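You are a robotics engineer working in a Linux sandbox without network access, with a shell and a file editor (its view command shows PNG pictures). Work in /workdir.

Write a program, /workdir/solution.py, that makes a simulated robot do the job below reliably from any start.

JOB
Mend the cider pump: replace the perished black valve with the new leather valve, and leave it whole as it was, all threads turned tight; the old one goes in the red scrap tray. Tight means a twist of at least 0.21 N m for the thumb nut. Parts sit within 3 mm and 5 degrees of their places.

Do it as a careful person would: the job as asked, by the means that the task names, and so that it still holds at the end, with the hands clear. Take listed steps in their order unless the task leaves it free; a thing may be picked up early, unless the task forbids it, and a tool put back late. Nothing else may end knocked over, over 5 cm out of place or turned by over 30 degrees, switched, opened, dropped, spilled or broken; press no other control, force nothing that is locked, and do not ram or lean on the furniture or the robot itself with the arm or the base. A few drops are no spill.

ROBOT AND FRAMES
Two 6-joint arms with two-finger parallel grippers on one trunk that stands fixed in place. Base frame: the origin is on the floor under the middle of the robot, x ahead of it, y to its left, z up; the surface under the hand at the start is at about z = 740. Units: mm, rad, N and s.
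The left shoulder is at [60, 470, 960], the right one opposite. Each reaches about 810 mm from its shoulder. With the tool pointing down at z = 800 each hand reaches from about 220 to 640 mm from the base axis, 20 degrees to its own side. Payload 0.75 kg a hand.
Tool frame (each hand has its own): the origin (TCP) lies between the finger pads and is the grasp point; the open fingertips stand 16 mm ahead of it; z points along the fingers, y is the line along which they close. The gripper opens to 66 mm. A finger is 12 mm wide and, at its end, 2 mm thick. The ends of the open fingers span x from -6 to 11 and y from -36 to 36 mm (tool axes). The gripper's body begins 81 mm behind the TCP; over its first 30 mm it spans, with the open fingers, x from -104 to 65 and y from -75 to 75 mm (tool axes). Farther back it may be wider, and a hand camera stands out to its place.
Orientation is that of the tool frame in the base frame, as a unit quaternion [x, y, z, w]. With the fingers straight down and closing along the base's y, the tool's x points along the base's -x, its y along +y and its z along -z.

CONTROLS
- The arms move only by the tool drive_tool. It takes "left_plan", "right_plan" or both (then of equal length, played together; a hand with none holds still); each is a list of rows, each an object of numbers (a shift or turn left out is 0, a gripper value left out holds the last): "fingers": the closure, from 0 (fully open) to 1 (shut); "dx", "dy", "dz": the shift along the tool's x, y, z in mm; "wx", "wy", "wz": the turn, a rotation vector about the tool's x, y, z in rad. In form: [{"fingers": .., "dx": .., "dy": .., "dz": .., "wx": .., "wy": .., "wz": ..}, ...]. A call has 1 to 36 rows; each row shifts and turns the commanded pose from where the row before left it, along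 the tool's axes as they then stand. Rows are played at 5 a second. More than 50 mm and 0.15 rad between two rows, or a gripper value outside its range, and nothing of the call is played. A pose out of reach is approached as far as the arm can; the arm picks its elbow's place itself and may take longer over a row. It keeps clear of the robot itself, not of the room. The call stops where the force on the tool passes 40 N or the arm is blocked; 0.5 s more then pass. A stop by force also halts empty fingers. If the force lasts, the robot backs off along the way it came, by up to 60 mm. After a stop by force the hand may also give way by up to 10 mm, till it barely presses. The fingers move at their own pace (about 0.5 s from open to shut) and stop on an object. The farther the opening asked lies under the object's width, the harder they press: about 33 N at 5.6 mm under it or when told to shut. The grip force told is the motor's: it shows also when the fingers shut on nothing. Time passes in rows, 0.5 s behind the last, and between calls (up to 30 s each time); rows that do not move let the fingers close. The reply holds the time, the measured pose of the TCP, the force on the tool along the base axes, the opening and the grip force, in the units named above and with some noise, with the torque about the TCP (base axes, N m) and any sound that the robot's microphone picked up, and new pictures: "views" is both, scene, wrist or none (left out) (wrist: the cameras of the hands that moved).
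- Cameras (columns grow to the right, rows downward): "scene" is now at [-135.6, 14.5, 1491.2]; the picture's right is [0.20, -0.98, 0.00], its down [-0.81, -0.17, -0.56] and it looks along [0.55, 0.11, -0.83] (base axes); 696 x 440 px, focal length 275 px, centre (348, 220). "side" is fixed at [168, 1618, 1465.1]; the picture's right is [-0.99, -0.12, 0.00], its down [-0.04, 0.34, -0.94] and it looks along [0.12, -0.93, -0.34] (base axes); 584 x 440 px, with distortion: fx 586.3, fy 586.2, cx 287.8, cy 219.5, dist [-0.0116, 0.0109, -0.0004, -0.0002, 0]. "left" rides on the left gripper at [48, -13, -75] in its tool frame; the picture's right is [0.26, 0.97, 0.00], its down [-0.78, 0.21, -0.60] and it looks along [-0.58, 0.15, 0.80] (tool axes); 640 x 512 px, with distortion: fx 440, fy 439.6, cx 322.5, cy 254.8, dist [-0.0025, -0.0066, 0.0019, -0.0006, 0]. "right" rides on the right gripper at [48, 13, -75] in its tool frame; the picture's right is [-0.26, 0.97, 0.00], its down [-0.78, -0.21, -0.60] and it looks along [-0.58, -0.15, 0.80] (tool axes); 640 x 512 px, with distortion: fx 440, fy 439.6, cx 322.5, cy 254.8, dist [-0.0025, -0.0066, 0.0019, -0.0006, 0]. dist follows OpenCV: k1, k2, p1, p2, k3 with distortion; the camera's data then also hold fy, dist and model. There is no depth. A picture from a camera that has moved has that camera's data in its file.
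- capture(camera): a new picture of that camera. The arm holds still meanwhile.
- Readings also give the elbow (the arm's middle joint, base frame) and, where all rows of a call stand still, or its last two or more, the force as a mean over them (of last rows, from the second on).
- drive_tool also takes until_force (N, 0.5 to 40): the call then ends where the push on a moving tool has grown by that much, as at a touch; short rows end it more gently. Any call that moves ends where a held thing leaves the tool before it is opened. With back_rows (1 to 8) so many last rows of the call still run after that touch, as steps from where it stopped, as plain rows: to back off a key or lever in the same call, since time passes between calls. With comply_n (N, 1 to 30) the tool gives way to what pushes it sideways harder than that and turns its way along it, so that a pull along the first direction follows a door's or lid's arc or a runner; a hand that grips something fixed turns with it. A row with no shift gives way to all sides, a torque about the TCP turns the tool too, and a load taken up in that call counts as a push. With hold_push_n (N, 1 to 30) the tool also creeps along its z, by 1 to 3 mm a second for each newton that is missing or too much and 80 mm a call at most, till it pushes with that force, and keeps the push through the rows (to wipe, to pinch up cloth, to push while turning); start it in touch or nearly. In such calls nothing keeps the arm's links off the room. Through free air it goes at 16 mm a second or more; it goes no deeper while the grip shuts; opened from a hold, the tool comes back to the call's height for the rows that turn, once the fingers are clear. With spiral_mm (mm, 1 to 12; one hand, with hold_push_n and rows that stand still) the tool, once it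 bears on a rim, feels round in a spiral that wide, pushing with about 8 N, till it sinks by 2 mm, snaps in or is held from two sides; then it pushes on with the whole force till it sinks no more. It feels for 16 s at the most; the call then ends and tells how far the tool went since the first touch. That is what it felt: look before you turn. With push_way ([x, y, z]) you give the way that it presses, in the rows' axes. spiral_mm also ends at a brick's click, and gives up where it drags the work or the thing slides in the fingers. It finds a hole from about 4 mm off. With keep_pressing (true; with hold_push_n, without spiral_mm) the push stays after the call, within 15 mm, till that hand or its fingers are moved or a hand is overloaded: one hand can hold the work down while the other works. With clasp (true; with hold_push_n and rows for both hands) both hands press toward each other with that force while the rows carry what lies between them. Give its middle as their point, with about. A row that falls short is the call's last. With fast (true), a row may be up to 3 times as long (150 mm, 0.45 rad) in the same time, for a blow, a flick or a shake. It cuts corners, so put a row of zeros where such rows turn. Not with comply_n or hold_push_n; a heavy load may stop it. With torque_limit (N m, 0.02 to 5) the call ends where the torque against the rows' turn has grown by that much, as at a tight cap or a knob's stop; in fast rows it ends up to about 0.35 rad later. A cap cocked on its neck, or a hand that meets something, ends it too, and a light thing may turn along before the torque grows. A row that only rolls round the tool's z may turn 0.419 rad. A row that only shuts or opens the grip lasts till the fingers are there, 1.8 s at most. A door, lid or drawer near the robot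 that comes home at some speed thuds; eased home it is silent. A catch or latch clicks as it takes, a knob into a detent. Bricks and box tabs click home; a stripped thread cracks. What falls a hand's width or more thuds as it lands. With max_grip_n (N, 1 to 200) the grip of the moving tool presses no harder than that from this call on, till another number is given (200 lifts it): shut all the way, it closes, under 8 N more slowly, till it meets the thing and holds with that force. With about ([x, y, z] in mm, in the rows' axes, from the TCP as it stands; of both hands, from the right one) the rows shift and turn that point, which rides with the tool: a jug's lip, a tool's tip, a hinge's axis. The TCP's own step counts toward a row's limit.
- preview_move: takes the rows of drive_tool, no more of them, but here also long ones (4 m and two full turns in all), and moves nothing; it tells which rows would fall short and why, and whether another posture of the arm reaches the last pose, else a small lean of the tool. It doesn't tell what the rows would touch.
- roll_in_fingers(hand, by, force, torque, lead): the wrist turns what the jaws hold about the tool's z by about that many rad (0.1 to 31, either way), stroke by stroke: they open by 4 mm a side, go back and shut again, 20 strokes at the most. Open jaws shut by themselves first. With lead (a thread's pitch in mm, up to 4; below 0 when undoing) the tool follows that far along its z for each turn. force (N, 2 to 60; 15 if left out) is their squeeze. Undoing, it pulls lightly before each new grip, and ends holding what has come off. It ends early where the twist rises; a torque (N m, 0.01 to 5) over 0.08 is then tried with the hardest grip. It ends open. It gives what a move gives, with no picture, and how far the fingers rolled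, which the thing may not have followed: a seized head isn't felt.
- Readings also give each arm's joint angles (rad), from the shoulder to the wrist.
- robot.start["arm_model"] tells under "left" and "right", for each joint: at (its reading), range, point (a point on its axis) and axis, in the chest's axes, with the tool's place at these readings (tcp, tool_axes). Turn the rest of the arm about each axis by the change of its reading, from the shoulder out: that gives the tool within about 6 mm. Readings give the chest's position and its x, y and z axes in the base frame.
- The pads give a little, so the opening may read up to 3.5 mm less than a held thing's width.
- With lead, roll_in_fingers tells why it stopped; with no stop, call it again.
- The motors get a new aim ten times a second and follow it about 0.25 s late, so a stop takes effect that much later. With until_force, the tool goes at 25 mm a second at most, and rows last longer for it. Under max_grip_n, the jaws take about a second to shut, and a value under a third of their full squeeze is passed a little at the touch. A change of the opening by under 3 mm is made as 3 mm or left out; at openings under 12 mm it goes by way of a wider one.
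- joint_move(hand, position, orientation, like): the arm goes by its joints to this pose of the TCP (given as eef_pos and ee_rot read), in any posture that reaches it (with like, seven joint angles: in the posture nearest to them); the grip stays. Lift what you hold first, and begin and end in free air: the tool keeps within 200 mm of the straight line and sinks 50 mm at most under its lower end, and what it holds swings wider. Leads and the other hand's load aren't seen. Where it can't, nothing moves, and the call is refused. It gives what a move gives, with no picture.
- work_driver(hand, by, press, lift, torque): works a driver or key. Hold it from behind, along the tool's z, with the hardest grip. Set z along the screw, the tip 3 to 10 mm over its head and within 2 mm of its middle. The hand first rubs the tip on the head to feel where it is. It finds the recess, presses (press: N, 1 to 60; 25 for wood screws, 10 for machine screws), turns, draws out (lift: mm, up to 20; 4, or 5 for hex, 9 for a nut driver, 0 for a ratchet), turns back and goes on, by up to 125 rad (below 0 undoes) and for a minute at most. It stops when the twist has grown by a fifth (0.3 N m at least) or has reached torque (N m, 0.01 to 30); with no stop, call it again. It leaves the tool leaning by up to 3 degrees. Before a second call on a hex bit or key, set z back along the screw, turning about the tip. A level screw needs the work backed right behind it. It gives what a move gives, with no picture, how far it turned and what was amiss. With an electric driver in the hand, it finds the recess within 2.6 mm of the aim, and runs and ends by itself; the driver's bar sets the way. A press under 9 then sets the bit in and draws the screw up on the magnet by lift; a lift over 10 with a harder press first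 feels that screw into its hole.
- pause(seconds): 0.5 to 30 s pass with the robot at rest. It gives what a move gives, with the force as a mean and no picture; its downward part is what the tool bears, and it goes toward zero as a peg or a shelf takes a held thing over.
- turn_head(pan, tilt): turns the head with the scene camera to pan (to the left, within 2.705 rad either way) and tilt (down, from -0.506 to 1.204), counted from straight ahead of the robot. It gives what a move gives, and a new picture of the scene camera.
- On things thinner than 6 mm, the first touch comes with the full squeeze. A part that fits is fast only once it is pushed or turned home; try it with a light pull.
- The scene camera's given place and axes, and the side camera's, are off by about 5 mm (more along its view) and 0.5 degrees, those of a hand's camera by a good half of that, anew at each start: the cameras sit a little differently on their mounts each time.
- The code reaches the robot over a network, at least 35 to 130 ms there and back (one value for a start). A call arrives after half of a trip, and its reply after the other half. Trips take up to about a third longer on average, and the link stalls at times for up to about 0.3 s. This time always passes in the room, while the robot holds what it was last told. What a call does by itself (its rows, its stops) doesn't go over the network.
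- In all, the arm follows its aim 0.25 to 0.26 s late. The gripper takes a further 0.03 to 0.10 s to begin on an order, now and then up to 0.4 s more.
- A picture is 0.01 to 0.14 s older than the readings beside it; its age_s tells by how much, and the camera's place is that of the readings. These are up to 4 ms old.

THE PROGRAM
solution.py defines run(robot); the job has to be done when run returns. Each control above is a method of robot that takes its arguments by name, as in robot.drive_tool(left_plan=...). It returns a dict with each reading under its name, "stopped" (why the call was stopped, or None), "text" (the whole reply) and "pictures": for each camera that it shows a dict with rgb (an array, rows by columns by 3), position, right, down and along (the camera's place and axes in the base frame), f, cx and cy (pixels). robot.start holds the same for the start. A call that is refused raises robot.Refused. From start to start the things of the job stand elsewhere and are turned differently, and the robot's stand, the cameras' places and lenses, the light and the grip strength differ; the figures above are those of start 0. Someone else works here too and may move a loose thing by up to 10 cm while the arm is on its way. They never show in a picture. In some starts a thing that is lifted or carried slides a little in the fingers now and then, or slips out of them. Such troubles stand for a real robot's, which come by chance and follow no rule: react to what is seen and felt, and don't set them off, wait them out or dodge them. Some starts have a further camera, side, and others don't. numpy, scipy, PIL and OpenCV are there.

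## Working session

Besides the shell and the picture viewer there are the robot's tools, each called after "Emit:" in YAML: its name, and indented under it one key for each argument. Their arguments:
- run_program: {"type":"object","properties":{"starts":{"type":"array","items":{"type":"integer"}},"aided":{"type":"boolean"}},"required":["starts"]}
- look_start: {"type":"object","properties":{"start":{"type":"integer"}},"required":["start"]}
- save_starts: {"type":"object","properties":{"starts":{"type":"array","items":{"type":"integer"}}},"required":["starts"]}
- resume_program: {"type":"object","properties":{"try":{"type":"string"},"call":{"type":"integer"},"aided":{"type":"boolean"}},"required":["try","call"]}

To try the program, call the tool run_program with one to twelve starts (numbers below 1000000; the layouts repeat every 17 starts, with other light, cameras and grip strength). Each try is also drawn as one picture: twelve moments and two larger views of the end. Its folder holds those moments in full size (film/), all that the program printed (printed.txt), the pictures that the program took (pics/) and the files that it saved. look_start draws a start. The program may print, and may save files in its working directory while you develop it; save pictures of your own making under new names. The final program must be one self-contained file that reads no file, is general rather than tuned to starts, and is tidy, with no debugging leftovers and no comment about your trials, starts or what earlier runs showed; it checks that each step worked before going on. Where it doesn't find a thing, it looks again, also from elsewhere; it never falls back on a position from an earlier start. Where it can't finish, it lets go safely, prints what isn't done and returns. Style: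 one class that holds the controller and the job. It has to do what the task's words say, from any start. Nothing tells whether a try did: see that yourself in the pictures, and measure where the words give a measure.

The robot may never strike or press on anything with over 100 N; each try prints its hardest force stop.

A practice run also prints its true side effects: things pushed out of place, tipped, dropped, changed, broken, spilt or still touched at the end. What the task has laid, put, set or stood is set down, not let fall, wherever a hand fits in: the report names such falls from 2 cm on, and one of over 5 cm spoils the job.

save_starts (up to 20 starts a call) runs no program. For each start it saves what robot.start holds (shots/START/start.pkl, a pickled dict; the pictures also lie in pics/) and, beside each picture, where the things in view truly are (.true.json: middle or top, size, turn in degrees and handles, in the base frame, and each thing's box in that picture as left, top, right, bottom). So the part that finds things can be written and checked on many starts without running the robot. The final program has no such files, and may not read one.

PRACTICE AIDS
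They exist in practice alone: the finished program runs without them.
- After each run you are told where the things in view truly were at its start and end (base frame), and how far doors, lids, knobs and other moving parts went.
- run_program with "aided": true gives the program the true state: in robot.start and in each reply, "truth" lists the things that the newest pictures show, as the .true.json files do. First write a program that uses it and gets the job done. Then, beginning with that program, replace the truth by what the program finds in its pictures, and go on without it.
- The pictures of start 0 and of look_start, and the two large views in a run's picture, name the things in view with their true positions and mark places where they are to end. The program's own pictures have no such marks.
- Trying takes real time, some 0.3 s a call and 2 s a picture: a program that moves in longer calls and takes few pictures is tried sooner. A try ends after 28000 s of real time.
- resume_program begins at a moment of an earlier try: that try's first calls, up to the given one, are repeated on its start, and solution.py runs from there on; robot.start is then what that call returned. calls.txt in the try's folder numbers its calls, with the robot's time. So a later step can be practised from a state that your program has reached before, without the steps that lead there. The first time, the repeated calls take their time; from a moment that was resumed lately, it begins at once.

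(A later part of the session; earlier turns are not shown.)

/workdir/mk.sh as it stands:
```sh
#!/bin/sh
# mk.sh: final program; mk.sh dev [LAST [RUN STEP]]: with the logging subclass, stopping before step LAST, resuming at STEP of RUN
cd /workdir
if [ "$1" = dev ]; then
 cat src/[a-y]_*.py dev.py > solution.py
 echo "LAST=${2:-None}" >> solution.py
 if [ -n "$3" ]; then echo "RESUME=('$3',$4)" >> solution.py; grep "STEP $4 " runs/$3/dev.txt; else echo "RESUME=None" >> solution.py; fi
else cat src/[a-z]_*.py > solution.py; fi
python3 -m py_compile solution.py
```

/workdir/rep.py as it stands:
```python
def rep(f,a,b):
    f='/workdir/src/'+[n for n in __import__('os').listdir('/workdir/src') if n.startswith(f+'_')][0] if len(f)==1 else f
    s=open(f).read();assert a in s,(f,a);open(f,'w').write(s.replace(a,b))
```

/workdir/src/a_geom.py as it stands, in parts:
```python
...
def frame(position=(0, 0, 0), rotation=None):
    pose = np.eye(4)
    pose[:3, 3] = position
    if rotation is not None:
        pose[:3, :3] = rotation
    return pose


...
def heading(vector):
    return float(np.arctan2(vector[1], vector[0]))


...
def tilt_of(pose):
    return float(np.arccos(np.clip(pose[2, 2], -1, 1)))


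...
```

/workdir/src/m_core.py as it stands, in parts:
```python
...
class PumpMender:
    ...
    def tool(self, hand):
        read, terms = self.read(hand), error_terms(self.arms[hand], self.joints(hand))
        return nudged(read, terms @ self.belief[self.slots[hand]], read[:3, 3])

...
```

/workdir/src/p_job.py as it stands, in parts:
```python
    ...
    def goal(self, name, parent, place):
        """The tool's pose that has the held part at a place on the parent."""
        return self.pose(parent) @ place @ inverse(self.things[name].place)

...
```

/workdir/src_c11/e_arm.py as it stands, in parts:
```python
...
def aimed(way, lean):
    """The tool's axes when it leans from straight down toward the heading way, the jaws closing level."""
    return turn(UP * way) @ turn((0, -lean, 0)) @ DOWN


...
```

```bash
cd /workdir && python3 - <<'E'
from rep import rep
rep('o','''        """The turn of its place at which the held part is best set down, and the merit of that."""
''','''        """The turn of its place at which the held part is best set down, and the merit of that.

        A part that is not yet upright must lie so that the hand can take it again, leaning the other way."""
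''')
rep('o','''        merits, postures = self.merits(hand, name, [self.goal(name, parent, option) for option in places])
''','''        tools = [self.goal(name, parent, option) for option in places]
        merits, postures = self.merits(hand, name, tools)
        if tilt_of(place) > 1.1:
            again = [aimed(heading(tool[:3, 1]) - np.pi / 2, 0.55 * np.sign(tool[2, 0])) for tool in tools]
            merits = np.minimum(merits, self.merits(hand, name, [frame(tools[0][:3, 3], axes) for axes in again])[0])
''')
E
export OMP_NUM_THREADS=1; (timeout 400 python3 mock2.py 'new valve' 0 1 2 11 12 13 14; timeout 100 python3 mock2.py 'guard' 9 0 3 ) > m0.txt 2>/dev/null & (timeout 200 python3 mock2.py barrel 0 4 5 7 9 20 21; timeout 200 python3 mock2.py 'first nut' 0 4 6 10 13) > m1.txt 2>/dev/null; wait; cut -c1-250 m0.txt m1.txt
```

```text
0 [279. 136.] t3.14 w0.7 OK sim 82 cpu 48 l l-0.60 m1.0 >t1.50 l1.03 >(308,320) l l-0.60 m1.0 >t0.75 l1.02 >(278,360)
1 [374. 358.] t2.37 w2.8 OK sim 78 cpu 26 l l0.00 m1.0 >t1.50 l-0.87 >(308,320) l l-0.60 m1.0 >t0.75 l1.00 >(342,360)
2 [ 315. -158.] t2.37 w-2.6 OK sim 78 cpu 18 r l-0.15 m1.0 >t1.20 l1.02 >(308,-200) r l-0.30 m1.0 >t1.05 l1.01 >(309,-240)
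11 [280.  -1.] t3.14 w-3.0 FAIL RuntimeError('it went wrong too often with the new valve') sim 382 cpu 147 r l-0.60 m1.0 >t1.50 l1.05 >(372,-320) r l-0.00 m1.0 >t1.35 l1.02 >(372,-320) r l0.00 m1.0 >t1.35 l1.02 >(372,-320) r l-0.00 m1.0 >t1.35 l1.02 
12 [310. 363.] t2.37 w-2.0 OK sim 46 cpu 21 l l-0.60 m1.0 >t0.75 l1.00 >(278,320)
13 [268. 357.] t3.14 w0.7 OK sim 76 cpu 22 l l-0.60 m1.0 >t1.50 l1.04 >(308,120) l l-0.60 m1.0 >t0.75 l1.01 >(374,360)
9 [ 461. -379.] t3.14 w-0.1 OK sim 76 cpu 18 r l-0.60 m1.0 >t1.50 l1.03 >(367,-200) r l-0.60 m1.0 >t0.00 l0.96 >(381,-200)
0 [251. 286.] t3.14 w-2.9 OK sim 77 cpu 28 l l-0.60 m1.0 >t1.50 l1.02 >(335,280) l l-0.60 m1.0 >t0.00 l0.96 >(317,280)
3 [ 258. -217.] t1.57 w0.5 OK sim 39 cpu 12 r l-0.30 m1.0 >t0.30 l0.96 >(281,-240)
0 [296. 225.] t1.57 w2.6 OK sim 72 cpu 31 l l0.00 m0.7 >t1.58 l-0.01 >(299,280) l l-0.15 m0.7 >t0.15 l1.26 >(277,240)
4 [380. 354.] t1.57 w2.7 OK sim 67 cpu 32 l l-0.00 m1.0 >t1.58 l0.01 >(331,440) l l-0.60 m1.0 >t0.00 l0.96 >(285,280)
5 [ 279. -323.] t1.57 w-0.7 OK sim 66 cpu 22 r l0.30 m0.9 >t1.57 l0.30 >(395,-400) r l-0.60 m1.0 >t0.00 l0.97 >(445,-440)
7 [266. 209.] t1.57 w1.9 OK sim 68 cpu 31 l l-0.30 m0.7 >t1.57 l-0.30 >(299,280) l l-0.60 m1.0 >t0.00 l0.96 >(285,280)
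0 [251. 286.] t3.14 w-2.9 OK sim 77 cpu 18 l l-0.60 m1.0 >t1.65 l0.88 >(308,320) l l-0.60 m1.0 >t0.15 l0.82 >(443,240)
4 [390. -99.] t3.14 w1.9 OK sim 74 cpu 21 r l-0.60 m1.0 >t1.65 l0.90 >(436,-440) r l-0.60 m1.0 >t0.15 l0.81 >(443,-440)
6 [ 374. -125.] t3.14 w-0.8 OK sim 69 cpu 15 r l-0.60 m1.0 >t1.65 l0.90 >(436,-440) r l-0.60 m1.0 >t0.15 l0.82 >(443,-440)
10 [ 368. -291.] t3.14 w1.2 OK sim 74 cpu 18 r l-0.60 m1.0 >t1.65 l0.90 >(436,-400) r l-0.60 m1.0 >t0.15 l0.82 >(443,-400)
13 [268. 357.] t3.14 w0.7 OK sim 73 cpu 19 l l-0.60 m1.0 >t1.65 l0.88 >(436,400) l l-0.60 m1.0 >t0.15 l0.81 >(443,400)
```

```bash
cd /workdir && sh mk.sh dev 8 && cat drop.py >> solution.py && python3 -m py_compile solution.py; rm -rf src_c12; cp -r src src_c12
```

```text
(no output)
```

Emit:
run_program:
  starts: [102,104,105,106,107,109,111,112,114,115,116,118]
  aided: true

```text
start 102: the program ran to its end; ended at 1310 s after 656 calls; force stops 0; side effects: none; picture: runs/043_start102/film.png
truly, at the start (base frame, mm): cider pump foot middle [391.0, 52.0, 822.0], turned -109.0 degrees; new leather valve middle [450.0, 390.0, 753.0], turned -90.0 degrees; copper barrel middle [391.0, 52.0, 836.0], turned -109.0 degrees; pump plunger middle [391.0, 52.0, 875.0], turned -109.0 degrees; pump head middle [374.0, 58.0, 899.0], turned -109.0 degrees; thumb nut middle [410.0, 107.0, 905.0], turned -109.0 degrees; thumb nut middle [372.0, -3.0, 905.0], turned -109.0 degrees; plunger grip middle [391.0, 52.0, 946.0], turned -109.0 degrees; red scrap tray top [457.0, -178.0, 744.0], turned -85.0 degrees; red scrap tray middle [457.0, -178.0, 752.0], turned -85.0 degrees
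truly, at the end (base frame, mm): cider pump foot middle [394.0, 53.0, 822.0], turned -109.0 degrees; new leather valve middle [439.0, 395.0, 753.0], turned -85.0 degrees; valve guard middle [270.0, 129.0, 753.0], turned -9.0 degrees; copper barrel middle [286.0, 438.0, 790.0], turned 146.0 degrees; pump plunger middle [247.0, 315.0, 802.0], turned -69.0 degrees; pump head middle [230.0, 308.0, 779.0], turned -66.0 degrees; thumb nut middle [428.0, 256.0, 749.0], turned -169.0 degrees; thumb nut middle [448.0, -361.0, 749.0], turned 60.0 degrees; plunger grip middle [247.0, 315.0, 873.0], turned -69.0 degrees; perished black valve middle [447.0, -147.0, 753.0], turned 137.0 degrees; red scrap tray top [457.0, -179.0, 744.0], turned -85.0 degrees; white spares dish middle [450.0, 390.0, 746.0], turned -90.0 degrees; red scrap tray middle [457.0, -179.0, 752.0], turned -85.0 degrees
t1310 #629 t1256 Stopped step: I cannot find the new valve

start 104: the program ran to its end; ended at 1433 s after 860 calls; force stops 0; side effects: cp plunger is still touched; cp head is still touched; picture: runs/043_start104/film.png
truly, at the start (base frame, mm): cider pump foot middle [397.0, 36.0, 822.0], turned -105.0 degrees; new leather valve middle [455.0, 404.0, 753.0], turned -91.0 degrees; copper barrel middle [397.0, 36.0, 836.0], turned -105.0 degrees; pump plunger middle [397.0, 36.0, 875.0], turned -105.0 degrees; pump head middle [379.0, 41.0, 899.0], turned -105.0 degrees; thumb nut middle [412.0, 92.0, 905.0], turned -105.0 degrees; thumb nut middle [382.0, -20.0, 905.0], turned -105.0 degrees; plunger grip middle [397.0, 36.0, 946.0], turned -105.0 degrees; red scrap tray top [482.0, -178.0, 744.0], turned -89.0 degrees; red scrap tray middle [482.0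, -178.0, 752.0], turned -89.0 degrees
truly, at the end (base frame, mm): cider pump foot middle [399.0, 33.0, 822.0], turned -104.0 degrees; new leather valve middle [398.0, 33.0, 791.0], turned 17.0 degrees; valve guard middle [328.0, -144.0, 753.0], turned -160.0 degrees; copper barrel middle [382.0, 284.0, 790.0], turned -107.0 degrees; pump plunger middle [198.0, 268.0, 803.0], turned -77.0 degrees; pump head middle [195.0, 262.0, 774.0], turned -74.0 degrees; thumb nut middle [447.0, 247.0, 749.0], turned 119.0 degrees; thumb nut middle [402.0, -109.0, 749.0], turned 121.0 degrees; plunger grip middle [283.0, 434.0, 757.0], turned -10.0 degrees; perished black valve middle [459.0, 56.0, 784.0], turned -111.0 degrees; red scrap tray top [482.0, -178.0, 744.0], turned -89.0 degrees; white spares dish middle [455.0, 404.0, 746.0], turned -91.0 degrees; red scrap tray middle [482.0, -178.0, 752.0], turned -89.0 degrees
t1433 #490 t895 Stopped step: I cannot get at the fallen old valve

start 105: the program ran to its end; ended at 1363 s after 688 calls; force stops 0; side effects: none; picture: runs/043_start105/film.png
truly, at the start (base frame, mm): cider pump foot middle [403.0, -72.0, 822.0], turned -61.0 degrees; new leather valve middle [453.0, 282.0, 753.0], turned -88.0 degrees; copper barrel middle [403.0, -72.0, 836.0], turned -61.0 degrees; pump plunger middle [403.0, -73.0, 875.0], turned -61.0 degrees; pump head middle [387.0, -81.0, 899.0], turned -60.0 degrees; thumb nut middle [374.0, -22.0, 905.0], turned -60.0 degrees; thumb nut middle [432.0, -123.0, 905.0], turned -61.0 degrees; plunger grip middle [403.0, -73.0, 946.0], turned -61.0 degrees; red scrap tray top [457.0, -309.0, 744.0], turned -90.0 degrees; red scrap tray middle [457.0,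 -309.0, 752.0], turned -90.0 degrees
truly, at the end (base frame, mm): cider pump foot middle [417.0, -72.0, 822.0], turned -53.0 degrees; new leather valve middle [453.0, 282.0, 753.0], turned -88.0 degrees; valve guard middle [319.0, -177.0, 763.0], turned -132.0 degrees; copper barrel middle [319.0, -284.0, 790.0], turned 161.0 degrees; pump plunger middle [238.0, -481.0, 802.0], turned -139.0 degrees; pump head middle [225.0, -468.0, 779.0], turned -139.0 degrees; thumb nut middle [453.0, -440.0, 749.0], turned -44.0 degrees; thumb nut middle [355.0, -439.0, 749.0], turned 106.0 degrees; plunger grip middle [238.0, -481.0, 873.0], turned -138.0 degrees; perished black valve middle [488.0, -77.0, 777.0], turned -60.0 degrees; red scrap tray top [457.0, -309.0, 744.0], turned -90.0 degrees; red scrap tray middle [457.0, -309.0, 752.0], turned -90.0 degrees; white spares dish middle [453.0, 282.0, 746.0], turned -88.0 degrees
t1363 #520 t1033 Stopped step: I cannot find the guard | #652 t1278 Stopped step: dev limit | #659 t1290 Stopped step: I find no place to pass the new valve across

start 106: the program ran to its end; ended at 1707 s after 641 calls; force stops 0; side effects: none; picture: runs/043_start106/film.png
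truly, at the start (base frame, mm): cider pump foot middle [394.0, 75.0, 822.0], turned -79.0 degrees; new leather valve middle [500.0, 340.0, 753.0], turned -90.0 degrees; copper barrel middle [394.0, 75.0, 836.0], turned -79.0 degrees; pump plunger middle [394.0, 75.0, 875.0], turned -79.0 degrees; pump head middle [376.0, 71.0, 899.0], turned -79.0 degrees; thumb nut middle [382.0, 132.0, 905.0], turned -79.0 degrees; thumb nut middle [405.0, 18.0, 905.0], turned -79.0 degrees; plunger grip middle [394.0, 75.0, 946.0], turned -79.0 degrees; red scrap tray top [558.0, -254.0, 744.0], turned -86.0 degrees
truly, at the end (base frame, mm): cider pump foot middle [393.0, 74.0, 822.0], turned -79.0 degrees; new leather valve middle [500.0, 340.0, 753.0], turned -90.0 degrees; valve guard middle [394.0, 74.0, 799.0], turned -79.0 degrees; copper barrel middle [347.0, 352.0, 790.0], turned 110.0 degrees; pump plunger middle [314.0, 450.0, 784.0], turned 46.0 degrees; pump head middle [336.0, 449.0, 777.0], turned 95.0 degrees; thumb nut middle [400.0, 239.0, 749.0], turned -167.0 degrees; thumb nut middle [311.0, 287.0, 749.0], turned -40.0 degrees; plunger grip middle [369.0, 483.0, 813.0], turned 45.0 degrees; perished black valve middle [393.0, 74.0, 791.0], turned -79.0 degrees; red scrap tray top [558.0, -254.0, 744.0], turned -86.0 degrees; white spares dish middle [500.0, 340.0, 746.0], turned -90.0 degrees; red scrap tray middle [558.0, -254.0, 752.0], turned -86.0 degrees
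t1706 #483 t1091 Stopped step: I cannot find the plunger | #546 t1442 Stopped step: I cannot find the plunger | #564 t1530 Stopped step: I find no place to pass the new valve across | #639 t1700 Stopped step: dev limit

start 107: the program ran to its end; ended at 1016 s after 599 calls; force stops 0; side effects: none; picture: runs/043_start107/film.png
truly, at the start (base frame, mm): cider pump foot middle [375.0, 69.0, 822.0], turned -59.0 degrees; new leather valve middle [405.0, 363.0, 753.0], turned -94.0 degrees; copper barrel middle [375.0, 69.0, 836.0], turned -59.0 degrees; pump plunger middle [375.0, 69.0, 875.0], turned -59.0 degrees; pump head middle [359.0, 60.0, 899.0], turned -59.0 degrees; thumb nut middle [345.0, 119.0, 905.0], turned -59.0 degrees; thumb nut middle [405.0, 19.0, 905.0], turned -59.0 degrees; plunger grip middle [375.0, 69.0, 946.0], turned -59.0 degrees; red scrap tray top [439.0, -249.0, 744.0], turned -77.0 degrees; red scrap tray middle [439.0, -249.0, 752.0], turned -77.0 degrees
truly, at the end (base frame, mm): cider pump foot middle [374.0, 68.0, 822.0], turned -60.0 degrees; new leather valve middle [373.0, 66.0, 791.0], turned -156.0 degrees; valve guard middle [289.0, -205.0, 753.0], turned 52.0 degrees; copper barrel middle [279.0, 439.0, 790.0], turned 157.0 degrees; pump plunger middle [331.0, 278.0, 802.0], turned -31.0 degrees; pump head middle [323.0, 263.0, 779.0], turned -27.0 degrees; thumb nut middle [440.0, 241.0, 749.0], turned 82.0 degrees; thumb nut middle [439.0, -394.0, 749.0], turned 28.0 degrees; plunger grip middle [331.0, 278.0, 873.0], turned -32.0 degrees; perished black valve middle [445.0, -247.0, 753.0], turned -132.0 degrees; red scrap tray top [440.0, -249.0, 744.0], turned -77.0 degrees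; white spares dish middle [405.0, 363.0, 746.0], turned -94.0 degrees; red scrap tray middle [440.0, -249.0, 752.0], turned -77.0 degrees
t1016

start 109: the program ran to its end; ended at 1634 s after 835 calls; force stops 0; side effects: none; picture: runs/043_start109/film.png
truly, at the start (base frame, mm): cider pump foot middle [376.0, 72.0, 822.0], turned -129.0 degrees; new leather valve middle [500.0, 440.0, 753.0], turned -90.0 degrees; copper barrel middle [376.0, 72.0, 836.0], turned -129.0 degrees; pump plunger middle [376.0, 72.0, 875.0], turned -129.0 degrees; pump head middle [362.0, 83.0, 899.0], turned -129.0 degrees; thumb nut middle [412.0, 117.0, 905.0], turned -129.0 degrees; thumb nut middle [340.0, 27.0, 905.0], turned -129.0 degrees; plunger grip middle [376.0, 72.0, 946.0], turned -129.0 degrees; red scrap tray top [559.0, -157.0, 744.0], turned -91.0 degrees
truly, at the end (base frame, mm): cider pump foot middle [376.0, 72.0, 822.0], turned -129.0 degrees; new leather valve middle [481.0, 352.0, 749.0], turned 78.0 degrees; valve guard middle [250.0, 200.0, 763.0], turned 26.0 degrees; copper barrel middle [380.0, 286.0, 790.0], turned 73.0 degrees; pump plunger middle [297.0, 309.0, 802.0], turned -96.0 degrees; pump head middle [280.0, 314.0, 779.0], turned -105.0 degrees; thumb nut middle [434.0, 193.0, 749.0], turned 99.0 degrees; thumb nut middle [363.0, -185.0, 749.0], turned 74.0 degrees; plunger grip middle [297.0, 309.0, 873.0], turned -96.0 degrees; perished black valve middle [347.0, -409.0, 749.0], turned -3.0 degrees; red scrap tray top [559.0, -157.0, 744.0], turned -91.0 degrees; white spares dish middle [500.0, 441.0, 746.0], turned -90.0 degrees
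t1634 #677 t1187 Stopped step: dev limit | #808 t1582 Stopped step: I cannot find the new valve

start 111: the program ran to its end; ended at 1933 s after 800 calls; force stops 0; side effects: cp head is still touched; picture: runs/043_start111/film.png
truly, at the start (base frame, mm): cider pump foot middle [377.0, 117.0, 822.0], turned -83.0 degrees; new leather valve middle [450.0, 490.0, 753.0], turned -90.0 degrees; copper barrel middle [377.0, 117.0, 836.0], turned -83.0 degrees; pump plunger middle [377.0, 117.0, 875.0], turned -83.0 degrees; pump head middle [359.0, 115.0, 899.0], turned -83.0 degrees; thumb nut middle [371.0, 174.0, 905.0], turned -83.0 degrees; thumb nut middle [384.0, 59.0, 905.0], turned -83.0 degrees; plunger grip middle [377.0, 117.0, 946.0], turned -83.0 degrees; red scrap tray top [514.0, -104.0, 744.0], turned -76.0 degrees; white spares dish middle [450.0, 490.0, 746.0], turned -90.0 degrees; pump leaflet middle [694.0, 260.0, 873.0], turned -79.0 degrees; red scrap tray middle [514.0, -104.0, 752.0], turned -76.0 degrees
truly, at the end (base frame, mm): cider pump foot middle [377.0, 116.0, 822.0], turned -84.0 degrees; new leather valve middle [378.0, 116.0, 791.0], turned -146.0 degrees; valve guard middle [318.0, -87.0, 753.0], turned 160.0 degrees; copper barrel middle [289.0, 313.0, 790.0], turned -107.0 degrees; pump plunger middle [217.0, 385.0, 803.0], turned -12.0 degrees; pump head middle [215.0, 368.0, 779.0], turned -8.0 degrees; thumb nut middle [404.0, 321.0, 753.0], turned -14.0 degrees; thumb nut middle [315.0, 362.0, 749.0], turned 102.0 degrees; plunger grip middle [315.0, 487.0, 758.0], turned -55.0 degrees; perished black valve middle [362.0, -402.0, 749.0], turned 22.0 degrees; red scrap tray top [514.0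, -105.0, 744.0], turned -75.0 degrees; white spares dish middle [450.0, 490.0, 746.0], turned -90.0 degrees
truly, parts that move: brown carton back wall turns from 90 (shut) to 0 (open) degrees: 178 at the start, 178 to 178 on the way, 178 at the end; brown carton back bottom flap turns from 90 (shut) to 0 (open) degrees: 0 at the start, 0 to 0 on the way, 0 at the end
t1933 #177 t619 Stopped step: I cannot find the first nut | #675 t1742 Stopped step: dev limit

start 112: the program ran to its end; ended at 1281 s after 680 calls; force stops 0; side effects: cp head is still touched; cp worn was dropped, not set down; picture: runs/043_start112/film.png
truly, at the start (base frame, mm): cider pump foot middle [357.0, -36.0, 822.0], turned -87.0 degrees; new leather valve middle [450.0, 340.0, 753.0], turned -90.0 degrees; copper barrel middle [357.0, -36.0, 836.0], turned -87.0 degrees; pump plunger middle [357.0, -36.0, 875.0], turned -87.0 degrees; pump head middle [339.0, -37.0, 899.0], turned -87.0 degrees; thumb nut middle [354.0, 22.0, 905.0], turned -87.0 degrees; thumb nut middle [360.0, -93.0, 905.0], turned -87.0 degrees; plunger grip middle [357.0, -35.0, 946.0], turned -87.0 degrees; red scrap tray top [471.0, -245.0, 744.0], turned -84.0 degrees; red scrap tray middle [471.0, -245.0, 752.0], turned -84.0 degrees
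truly, at the end (base frame, mm): cider pump foot middle [357.0, -35.0, 822.0], turned -86.0 degrees; new leather valve middle [359.0, 323.0, 749.0], turned -114.0 degrees; valve guard middle [315.0, -278.0, 753.0], turned 83.0 degrees; copper barrel middle [284.0, 201.0, 790.0], turned 106.0 degrees; pump plunger middle [244.0, -462.0, 803.0], turned -172.0 degrees; pump head middle [243.0, -443.0, 779.0], turned -177.0 degrees; thumb nut middle [434.0, 197.0, 749.0], turned -7.0 degrees; thumb nut middle [442.0, -400.0, 749.0], turned -38.0 degrees; plunger grip middle [246.0, -461.0, 873.0], turned -172.0 degrees; perished black valve middle [470.0, -245.0, 753.0], turned -142.0 degrees; red scrap tray top [471.0, -246.0, 744.0], turned -83.0 degrees; white spares dish middle [450.0, 340.0, 746.0], turned -90.0 degrees; red scrap tray middle [471.0, -246.0, 752.0], turned -83.0 degrees
t1281 #651 t1232 Stopped step: dev limit

start 114: the program ran to its end; ended at 1771 s after 641 calls; force stops 0; side effects: none; picture: runs/043_start114/film.png
truly, at the start (base frame, mm): cider pump foot middle [378.0, 32.0, 822.0], turned -63.0 degrees; new leather valve middle [404.0, 249.0, 753.0], turned -88.0 degrees; copper barrel middle [378.0, 32.0, 836.0], turned -63.0 degrees; pump plunger middle [378.0, 32.0, 875.0], turned -63.0 degrees; pump head middle [362.0, 24.0, 899.0], turned -63.0 degrees; thumb nut middle [351.0, 83.0, 905.0], turned -63.0 degrees; thumb nut middle [405.0, -20.0, 905.0], turned -63.0 degrees; plunger grip middle [378.0, 32.0, 946.0], turned -63.0 degrees; red scrap tray top [462.0, -322.0, 744.0], turned -92.0 degrees; white spares dish middle [404.0, 249.0, 746.0], turned -88.0 degrees; red scrap tray middle [462.0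, -322.0, 752.0], turned -92.0 degrees; pump leaflet middle [635.0, 45.0, 873.0], turned -85.0 degrees
truly, at the end (base frame, mm): cider pump foot middle [378.0, 32.0, 822.0], turned -63.0 degrees; new leather valve middle [404.0, 249.0, 753.0], turned -88.0 degrees; valve guard middle [378.0, 32.0, 799.0], turned -63.0 degrees; copper barrel middle [318.0, -443.0, 790.0], turned 170.0 degrees; pump plunger middle [279.0, 437.0, 802.0], turned 28.0 degrees; pump head middle [288.0, 421.0, 779.0], turned 30.0 degrees; thumb nut middle [446.0, 379.0, 749.0], turned -83.0 degrees; thumb nut middle [453.0, -185.0, 749.0], turned -91.0 degrees; plunger grip middle [279.0, 437.0, 873.0], turned 28.0 degrees; perished black valve middle [378.0, 32.0, 791.0], turned -64.0 degrees; red scrap tray top [462.0, -322.0, 744.0], turned -92.0 degrees; red scrap tray middle [462.0, -322.0, 752.0], turned -92.0 degrees; white spares dish middle [404.0, 249.0, 746.0], turned -88.0 degrees; striped shirt middle [571.0, 546.0, 770.0], its own corners (two of the hem, then the upper outer ends) [[583.0, 514.0, 749.0], [590.0, 540.0, 741.0], [658.0, 604.0, 741.0], [472.0, 519.0, 742.0]], the middle of its top edge [555.0, 590.0, 742.0], 21% lying open
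t1771 #386 t778 Stopped step: I cannot find the barrel | #433 t1040 Stopped step: I cannot find the barrel | #484 t1296 Stopped step: I cannot find the barrel | #531 t1552 Stopped step: I cannot find the barrel

start 115: the program ran to its end; ended at 1431 s after 774 calls; force stops 0; side effects: none; picture: runs/043_start115/film.png
truly, at the start (base frame, mm): cider pump foot middle [419.0, -34.0, 822.0], turned -44.0 degrees; new leather valve middle [453.0, 219.0, 753.0], turned -93.0 degrees; copper barrel middle [419.0, -34.0, 836.0], turned -44.0 degrees; pump plunger middle [419.0, -34.0, 875.0], turned -44.0 degrees; pump head middle [406.0, -47.0, 899.0], turned -44.0 degrees; thumb nut middle [377.0, 6.0, 905.0], turned -44.0 degrees; thumb nut middle [461.0, -74.0, 905.0], turned -44.0 degrees; plunger grip middle [419.0, -34.0, 946.0], turned -44.0 degrees; red scrap tray top [502.0, -371.0, 744.0], turned -98.0 degrees; white spares dish middle [453.0, 219.0, 746.0], turned -93.0 degrees; red scrap tray middle [502.0, -371.0, 752.0], turned -98.0 degrees
truly, at the end (base frame, mm): cider pump foot middle [420.0, -34.0, 822.0], turned -44.0 degrees; new leather valve middle [310.0, 319.0, 749.0], turned -171.0 degrees; valve guard middle [293.0, -68.0, 753.0], turned 156.0 degrees; copper barrel middle [445.0, -243.0, 790.0], turned -150.0 degrees; pump plunger middle [287.0, -229.0, 802.0], turned 14.0 degrees; pump head middle [292.0, -248.0, 779.0], turned 14.0 degrees; thumb nut middle [422.0, 86.0, 753.0], turned -134.0 degrees; thumb nut middle [433.0, -166.0, 753.0], turned -39.0 degrees; plunger grip middle [287.0, -229.0, 873.0], turned 13.0 degrees; perished black valve middle [504.0, -373.0, 753.0], turned 1.0 degrees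; red scrap tray top [502.0, -374.0, 744.0], turned -98.0 degrees; red scrap tray middle [502.0, -374.0, 752.0], turned -98.0 degrees; white spares dish middle [452.0, 220.0, 746.0], turned -93.0 degrees; striped shirt middle [621.0, 496.0, 770.0], its own corners (two of the hem, then the upper outer ends) [[633.0, 464.0, 749.0], [640.0, 490.0, 741.0], [708.0, 554.0, 741.0], [522.0, 469.0, 742.0]], the middle of its top edge [605.0, 540.0, 742.0], 21% lying open
t1431 #303 t593 Stopped step: I cannot get at the fallen second nut | #709 t1333 Stopped step: dev limit

start 116: the program ran to its end; ended at 1941 s after 658 calls; force stops 0; side effects: cp barrel is still touched; picture: runs/043_start116/film.png
truly, at the start (base frame, mm): cider pump foot middle [407.0, 73.0, 822.0], turned -70.0 degrees; new leather valve middle [500.0, 340.0, 753.0], turned -90.0 degrees; copper barrel middle [407.0, 73.0, 836.0], turned -70.0 degrees; pump plunger middle [407.0, 73.0, 875.0], turned -70.0 degrees; pump head middle [390.0, 67.0, 899.0], turned -70.0 degrees; thumb nut middle [387.0, 127.0, 905.0], turned -70.0 degrees; thumb nut middle [428.0, 19.0, 905.0], turned -70.0 degrees; plunger grip middle [407.0, 73.0, 946.0], turned -70.0 degrees; red scrap tray top [547.0, -224.0, 744.0], turned -66.0 degrees
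truly, at the end (base frame, mm): cider pump foot middle [406.0, 71.0, 822.0], turned -70.0 degrees; new leather valve middle [579.0, 248.0, 749.0], turned -106.0 degrees; valve guard middle [339.0, 276.0, 753.0], turned -35.0 degrees; copper barrel middle [208.0, 291.0, 787.0], turned -169.0 degrees; pump plunger middle [284.0, 436.0, 802.0], turned 11.0 degrees; pump head middle [287.0, 419.0, 779.0], turned 12.0 degrees; thumb nut middle [405.0, 224.0, 749.0], turned -142.0 degrees; thumb nut middle [346.0, 149.0, 777.0], turned 35.0 degrees; plunger grip middle [284.0, 436.0, 873.0], turned 11.0 degrees; perished black valve middle [406.0, 71.0, 791.0], turned -69.0 degrees; red scrap tray top [547.0, -224.0, 744.0], turned -66.0 degrees; white spares dish middle [500.0, 340.0, 746.0], turned -90.0 degrees; red scrap tray middle [547.0, -224.0, 752.0], turned -66.0 degrees
t1941 #311 t598 Stopped step: I cannot get at the fallen second nut | #421 t946 Stopped step: I cannot find the barrel | #506 t1255 Stopped step: I cannot find the barrel | #613 t1698 Stopped step: I cannot find the barrel | #656 t1929 Stopped step: I cannot find the barrel

start 118: the program ran to its end; ended at 1452 s after 657 calls; force stops 0; side effects: cp plunger is still touched; cp worn was dropped, not set down; picture: runs/043_start118/film.png
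truly, at the start (base frame, mm): cider pump foot middle [309.0, 69.0, 822.0], turned -130.0 degrees; new leather valve middle [450.0, 390.0, 753.0], turned -90.0 degrees; copper barrel middle [309.0, 69.0, 836.0], turned -130.0 degrees; pump plunger middle [309.0, 69.0, 875.0], turned -130.0 degrees; pump head middle [295.0, 81.0, 899.0], turned -130.0 degrees; thumb nut middle [346.0, 113.0, 905.0], turned -130.0 degrees; thumb nut middle [272.0, 24.0, 905.0], turned -130.0 degrees; plunger grip middle [309.0, 69.0, 946.0], turned -130.0 degrees; red scrap tray top [512.0, -206.0, 744.0], turned -94.0 degrees; red scrap tray middle [512.0, -206.0, 752.0], turned -94.0 degrees
truly, at the end (base frame, mm): cider pump foot middle [308.0, 69.0, 822.0], turned -129.0 degrees; new leather valve middle [411.0, 356.0, 753.0], turned -5.0 degrees; valve guard middle [231.0, 264.0, 753.0], turned 123.0 degrees; copper barrel middle [382.0, -438.0, 790.0], turned -87.0 degrees; pump plunger middle [200.0, -349.0, 802.0], turned -93.0 degrees; pump head middle [196.0, -355.0, 773.0], turned -96.0 degrees; thumb nut middle [412.0, 183.0, 749.0], turned -171.0 degrees; thumb nut middle [442.0, -358.0, 749.0], turned -85.0 degrees; plunger grip middle [233.0, -274.0, 760.0], turned -81.0 degrees; perished black valve middle [291.0, 86.0, 802.0], turned -173.0 degrees; red scrap tray top [512.0, -206.0, 744.0], turned -94.0 degrees; white spares dish middle [449.0, 389.0, 746.0], turned -91.0 degrees; red scrap tray middle [512.0, -206.0, 752.0], turned -94.0 degrees
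t1452 #166 t344 Stopped step: dev limit | #519 t1058 Stopped step: I cannot get at the fallen old valve | #594 t1350 Stopped step: I cannot find the new valve
```

```bash
cd /workdir; for s in 102 104 105 106; do echo "== $s"; grep -E "STEP|DROP|discover|FALLEN|release|RECOVER|Stopped|TRUE|knob fit|STOP|Error|  grip|tool" runs/043_start$s/dev.txt | sed -e 's/\[.ution.*line [0-9]*, in/ in/; s/\[.[a-z.]*y", line [0-9]*, in/ in/' | cut -c1-130 | awk '{k=$3" "$4" "$5" "$6" "$7; if(k!=p) print; p=k}' | grep -v "discover.*False" | head -75; done
```

```text
== 102
  #0 t0 === STEP 0 search
  #3 t6 discover foot 12 True tilt 0.00
  #8 t23 discover tray 6 True tilt 0.00
  #13 t37 discover new valve 1 True tilt 0.00
  #20 t54 === STEP 1 first nut
  #121 t236 DROP first nut [443.3 245.7 836.8] tilt 0.73
  #124 t240 RECOVER first nut  in drive', 'y", line 1126, in notice_slips']
  #130 t251 discover first nut 1 True tilt 0.00
  #134 t258 discover first nut 26 True tilt 0.00
  #134 t258 === STEP 2 second nut
  #255 t444 DROP second nut [ 445.5 -329.6  835.4] tilt 0.68
  #258 t447 RECOVER second nut  in drive', 'y", line 1126, in notice_slips']
  #264 t456 discover second nut 26 True tilt 0.91
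  #264 t456 take second nut right lean 0.31 merit 1.00 to FALLEN 0.91 way 1.56
  #287 t486 release second nut tilt 0.00
  #291 t490 RECOVER second nut  in drive', 'y", line 1126, in notice_slips']
  #297 t500 discover second nut 26 True tilt 0.00
  #297 t500 === STEP 3 plunger
  #330 t550 release plunger tilt 0.00
  #334 t554 === STEP 4 barrel
  #362 t597 DROP barrel [264.4 455.5 877.6] tilt 0.68
  #365 t601 RECOVER barrel  in drive', 'y", line 1126, in notice_slips']
  #370 t608 discover barrel 6 True tilt 1.57
  #371 t608 take barrel left lean 0.97 merit 1.00 to FALLEN 1.57 way 1.19
  #393 t648 release barrel tilt 0.00
  #397 t652 RECOVER barrel  in drive', 'y", line 1126, in notice_slips']
  #399 t654 === STEP 5 guard
  #426 t701 DROP guard [283.  149.8 835.3] tilt 0.57
  #429 t705 RECOVER guard  in drive', 'y", line 1126, in notice_slips']
  #435 t717 discover guard 30 True tilt 0.00
  #435 t717 === STEP 6 old valve
  #438 t726 discover tray 6 True tilt 0.00
  #465 t776 DROP on way old valve [435.1 -89.3 880.5]
  #468 t780 RECOVER old valve  in drive', 'y", line 1126, in notice_slips']
  #474 t789 discover old valve 1 True tilt 0.00
  #478 t797 discover old valve 14 True tilt 3.14
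  #478 t797 take old valve right lean 2.54 merit 1.00 to FALLEN 3.14 way -1.66
  #495 STOP stopped in row 7 (right hand): the held thing left the tool; the commanded pose is now the measured one
  #495 t825 RECOVER old valve  in drive', 'y", line 1126, in notice_slips']
  #501 t837 discover old valve 1 True tilt 0.00
  #505 t845 discover old valve 14 True tilt 3.14
  #507 t851 discover tray 6 True tilt 0.00
  #513 t865 discover old valve 14 True tilt 3.14
  #513 t865 === STEP 7 new valve
  #533 t898 DROP new valve [446.3 400.6 833.8] tilt 0.77
  #536 t903 RECOVER new valve  in drive', 'y", line 1126, in notice_slips']
  #544 t920 discover new valve 1 True tilt 0.00
  #548 t927 discover new valve 7 True tilt 3.14
  #554 t949 discover new valve 1 True tilt 0.00
  #558 t957 discover new valve 7 True tilt 2.37
  #564 t980 discover new valve 1 True tilt 0.00
  #568 t988 discover new valve 7 True tilt 3.14
  #576 t1024 discover new valve 1 True tilt 0.00
  #585 t1066 discover new valve 7 True tilt 2.37
  #596 t1115 discover new valve 1 True tilt 0.00
  #600 t1122 discover new valve 7 True tilt 2.37
  #608 t1156 discover new valve 1 True tilt 0.00
  #612 t1164 discover new valve 7 True tilt 3.14
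  #629 t1256 Stopped step: I cannot find the new valve
  #631 t1271 === STEP 8 plunger
  #651 t1299 DROP plunger [263.5 299.1 898.3] tilt 0.36
  #654 t1303 TRUE fell knob [247. 315. 873.] tilt 0 way 0.00 ('head', array([-17. ,  -7. ,  38.5]), 779.0, 0)
== 104
  #0 t0 === STEP 0 search
  #3 t6 discover foot 12 True tilt 0.00
  #8 t23 discover tray 6 True tilt 0.00
  #13 t38 discover new valve 1 True tilt 0.00
  #20 t56 === STEP 1 first nut
  #119 t243 DROP first nut [441.  249.9 819.3] tilt 0.89
  #122 t246 RECOVER first nut  in drive', 'y", line 1126, in notice_slips']
  #128 t256 discover first nut 26 True tilt 0.91
  #128 t256 take first nut left lean 0.46 merit 1.00 to FALLEN 0.91 way -1.30
  #148 t285 release first nut tilt 0.00
  #152 t288 RECOVER first nut  in drive', 'y", line 1126, in notice_slips']
  #158 t299 discover first nut 26 True tilt 0.00
  #158 t299 === STEP 2 second nut
  #263 t473 DROP on way second nut [ 401.7 -113.3  897.1]
  #266 t476 RECOVER second nut  in drive', 'y", line 1126, in notice_slips']
  #272 t486 discover second nut 26 True tilt 0.00
  #272 t486 === STEP 3 plunger
  #300 t536 release plunger tilt 0.00
  #304 t539 === STEP 4 barrel
  #329 t580 DROP barrel [366.  308.  866.2] tilt 0.89
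  #332 t584 RECOVER barrel  in drive', 'y", line 1126, in notice_slips']
  #346 t627 discover barrel 6 True tilt 1.57
  #348 t641 take barrel left lean 1.87 merit 0.88 to FALLEN 1.57 way -1.42
  #377 t702 release barrel tilt 1.58
  #381 t706 RECOVER barrel  in drive', 'y", line 1126, in notice_slips']
  #384 t712 take barrel left lean 0.97 merit 1.00 to FALLEN 1.57 way 1.21
  #406 t748 release barrel tilt 0.00
  #410 t752 RECOVER barrel  in drive', 'y", line 1126, in notice_slips']
  #413 t759 === STEP 5 guard
  #436 t798 DROP on way guard [ 331.8 -118.5  809.5]
  #439 t801 RECOVER guard  in drive', 'y", line 1126, in notice_slips']
  #445 t812 discover guard 30 True tilt 0.00
  #445 t812 === STEP 6 old valve
  #447 t819 discover tray 6 True tilt 0.00
  #475 t867 DROP old valve [405.1  35.8 860.4] tilt 0.63
  #478 t870 RECOVER old valve  in drive', 'y", line 1126, in notice_slips']
  #486 t886 discover old valve 1 True tilt 0.00
  #490 t895 discover old valve 14 True tilt 2.37
  #490 t895 Stopped step: I cannot get at the fallen old valve
  #492 t903 === STEP 7 new valve
  #513 t932 DROP new valve [460.1 387.1 833. ] tilt 1.00
  #516 t937 RECOVER new valve  in drive', 'y", line 1126, in notice_slips']
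  #522 t949 discover new valve 1 True tilt 0.00
  #526 t957 discover new valve 14 True tilt 0.00
  #693 t1189 RECOVER None  in pass_gate', 'n.py", line 1685, in pass_gate']
  #706 t1213 release new valve tilt 0.00
  #795 t1331 === STEP 8 plunger
  #817 t1368 DROP plunger [251.6 240.9 916.2] tilt 0.52
  #820 t1371 TRUE fell knob [163. 273. 858.] tilt 36 way 2.97 ('head', array([-19. ,  -6.1,  39.7]), 773.0, 36)
  #829 t1389 knob fit q1.00 [ 1.2 -0.8  1.8]
  #836 t1399 TRUE hang knob [ 161.  273. 1022.] tilt 31 way 3.03 ('head', array([  -7.8,   -6.5, -117.9]), 774.0, 33)
  #836 t1399 tool [ 159.8  271.9 1033.7] 34.0
  #838 t1401 TRUE hang18 knob [ 161.  273. 1023.] tilt 31 way 3.03 ('head', array([  -7.8,   -6.5, -118.8]), 774.0, 33)
  #840 t1402 TRUE hang11 knob [ 161.  273. 1024.] tilt 31 way 3.03 ('head', array([  -7.8,   -6.5, -119.8]), 774.0, 33)
  #852 t1421 release plunger tilt 0.00
  #857 t1425 TRUE set knob [283. 434. 757.] tilt 31 way 1.10 ('head', array([ 13.6,  26.5, -59.2]), 774.0, 33)
== 105
  #0 t0 === STEP 0 search
  #3 t5 discover foot 12 True tilt 0.00
  #8 t24 discover tray 6 True tilt 0.00
  #13 t37 discover new valve 1 True tilt 0.00
  #20 t54 === STEP 1 first nut
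  #124 t226 DROP first nut [ 282.9 -206.4  828.6] tilt 0.79
  #127 t229 RECOVER first nut  in drive', 'y", line 1126, in notice_slips']
  #133 t239 discover first nut 1 True tilt 0.00
  #137 t247 discover first nut 26 True tilt 0.91
  #137 t247 take first nut right lean 0.91 merit 0.72 to FALLEN 0.91 way 0.68
  #161 t277 release first nut tilt 0.15
  #165 t280 RECOVER first nut  in drive', 'y", line 1126, in notice_slips']
  #171 t290 discover first nut 26 True tilt 0.00
  #171 t290 === STEP 2 second nut
  #274 t457 DROP second nut [ 308.7 -203.3  813. ] tilt 0.82
  #277 t460 RECOVER second nut  in drive', 'y", line 1126, in notice_slips']
  #284 t481 discover second nut 1 True tilt 0.00
  #288 t489 discover second nut 26 True tilt 0.91
  #288 t489 take second nut right lean 0.31 merit 1.00 to FALLEN 0.91 way -0.61
  #310 t519 release second nut tilt 0.00
  #314 t522 RECOVER second nut  in drive', 'y", line 1126, in notice_slips']
  #320 t532 discover second nut 26 True tilt 0.00
  #320 t532 === STEP 3 plunger
  #349 t571 release plunger tilt 0.00
  #353 t574 === STEP 4 barrel
  #384 t620 DROP barrel [ 300.1 -287.4  889.7] tilt 0.89
  #387 t623 RECOVER barrel  in drive', 'y", line 1126, in notice_slips']
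  #393 t634 discover barrel 1 True tilt 0.00
  #395 t638 === STEP 5 guard
  #418 t674 DROP on way guard [ 341.  -130.5  817.6]
  #421 t677 RECOVER guard  in drive', 'y", line 1126, in notice_slips']
  #427 t687 discover guard 30 True tilt 3.14
  #427 t687 take guard right lean 2.54 merit 1.00 to FALLEN 3.14 way 1.32
  #449 t749 release guard tilt 1.80
  #453 t752 RECOVER guard  in drive', 'y", line 1126, in notice_slips']
  #461 t769 discover guard 4 True tilt 0.00
  #463 t775 discover guard 14 True tilt 1.57
  #467 t790 discover guard 4 True tilt 0.00
  #469 t796 discover guard 14 True tilt 1.57
  #475 t816 discover guard 4 True tilt 0.00
  #477 t822 discover guard 14 True tilt 1.57
  #497 t917 discover guard 14 True tilt 1.57
  #501 t934 discover guard 14 True tilt 1.57
  #520 t1033 Stopped step: I cannot find the guard
  #522 t1045 === STEP 6 old valve
  #524 t1047 discover tray 6 True tilt 0.00
  #547 t1084 DROP old valve [418.  -71.2 883.6] tilt 0.74
  #550 t1087 RECOVER old valve  in drive', 'y", line 1126, in notice_slips']
  #558 t1101 discover tray 6 True tilt 0.00
  #567 t1120 RECOVER old valve  in approach', 'ution.py", line 1217, in sight']
  #575 t1132 discover tray 6 True tilt 0.00
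  #584 t1151 RECOVER old valve  in approach', 'ution.py", line 1217, in sight']
  #592 t1163 discover tray 6 True tilt 0.00
  #601 t1183 RECOVER old valve  in approach', 'ution.py", line 1217, in sight']
  #609 t1196 discover tray 6 True tilt 0.00
  #618 t1215 RECOVER old valve  in approach', 'ution.py", line 1217, in sight']
  #626 t1227 discover tray 6 True tilt 0.00
  #635 t1247 RECOVER old valve  in approach', 'ution.py", line 1217, in sight']
  #643 t1259 discover tray 6 True tilt 0.00
  #652 t1278 RECOVER old valve  in approach', 'ution.py", line 1217, in sight']
  #652 t1278 Stopped step: dev limit
  #654 t1284 === STEP 7 new valve
  #659 t1290 Stopped step: I find no place to pass the new valve across
  #661 t1324 === STEP 8 plunger
  #683 t1354 DROP plunger [ 264.1 -458.3  914.4] tilt 0.51
  #686 t1357 TRUE fell knob [ 238. -481.  873.] tilt 0 way 0.00 ('head', array([-13. ,  13. ,  38.5]), 779.0, 0)
== 106
  #0 t0 === STEP 0 search
  #3 t6 discover foot 12 True tilt 0.00
  #8 t24 discover tray 6 True tilt 0.00
  #13 t38 discover new valve 1 True tilt 0.00
  #20 t55 === STEP 1 first nut
  #122 t234 DROP first nut [403.2 235.2 830.6] tilt 0.89
  #125 t237 RECOVER first nut  in drive', 'y", line 1126, in notice_slips']
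  #131 t247 discover first nut 1 True tilt 0.00
  #135 t256 discover first nut 26 True tilt 0.00
  #135 t256 === STEP 2 second nut
  #249 t443 DROP second nut [343.4 309.4 817.9] tilt 0.78
  #252 t447 RECOVER second nut  in drive', 'y", line 1126, in notice_slips']
  #258 t457 discover second nut 1 True tilt 0.00
  #264 t502 discover second nut 13 True tilt 0.91
  #268 t524 discover second nut 1 True tilt 0.00
  #270 t529 discover second nut 13 True tilt 1.57
  #274 t544 discover second nut 26 True tilt 1.57
  #274 t544 take second nut left lean 0.97 merit 1.00 to FALLEN 1.57 way 1.03
  #290 STOP stopped in row 17 (left hand): the held thing left the tool; the commanded pose is now the measured one
  #290 t568 RECOVER second nut  in drive', 'y", line 1126, in notice_slips']
  #296 t576 discover second nut 26 True tilt 3.14
  #296 t576 take second nut left lean 2.54 merit 1.00 to FALLEN 3.14 way 3.02
  #299 t583 RECOVER second nut  in drive', 'y", line 1126, in notice_slips']
  #304 t592 discover second nut 26 True tilt 0.00
  #304 t592 === STEP 3 plunger
  #334 t642 release plunger tilt 0.00
  #338 t646 === STEP 4 barrel
  #362 t700 DROP barrel [351.  390.1 878.2] tilt 0.82
  #365 t703 RECOVER barrel  in drive', 'y", line 1126, in notice_slips']
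  #369 t711 take barrel left lean 0.97 merit 1.00 to FALLEN 1.57 way -1.68
  #396 t750 RECOVER None  in drive', 'y", line 1126, in notice_slips']
  #425 t789 release barrel tilt 0.00
  #429 t793 RECOVER barrel  in drive', 'y", line 1126, in notice_slips']
  #433 t802 === STEP 5 guard
  #442 t826 discover plunger 24 True tilt 0.00
  #450 t880 discover plunger 24 True tilt 0.00
  #457 t920 discover plunger 24 True tilt 0.00
  #483 t1091 Stopped step: I cannot find the plunger
  #485 t1103 === STEP 6 old valve
  #487 t1106 discover tray 6 True tilt 0.00
  #501 t1160 discover plunger 24 True tilt 0.00
  #543 t1424 discover plunger 24 True tilt 0.00
  #546 t1442 Stopped step: I cannot find the plunger
  #548 t1448 === STEP 7 new valve
  #562 t1510 discover plunger 24 True tilt 0.00
  #564 t1530 Stopped step: I find no place to pass the new valve across
  #566 t1565 === STEP 8 plunger
  #573 t1577 RECOVER plunger  in approach', 'ution.py", line 1217, in sight']
  #639 t1700 Stopped step: dev limit
```

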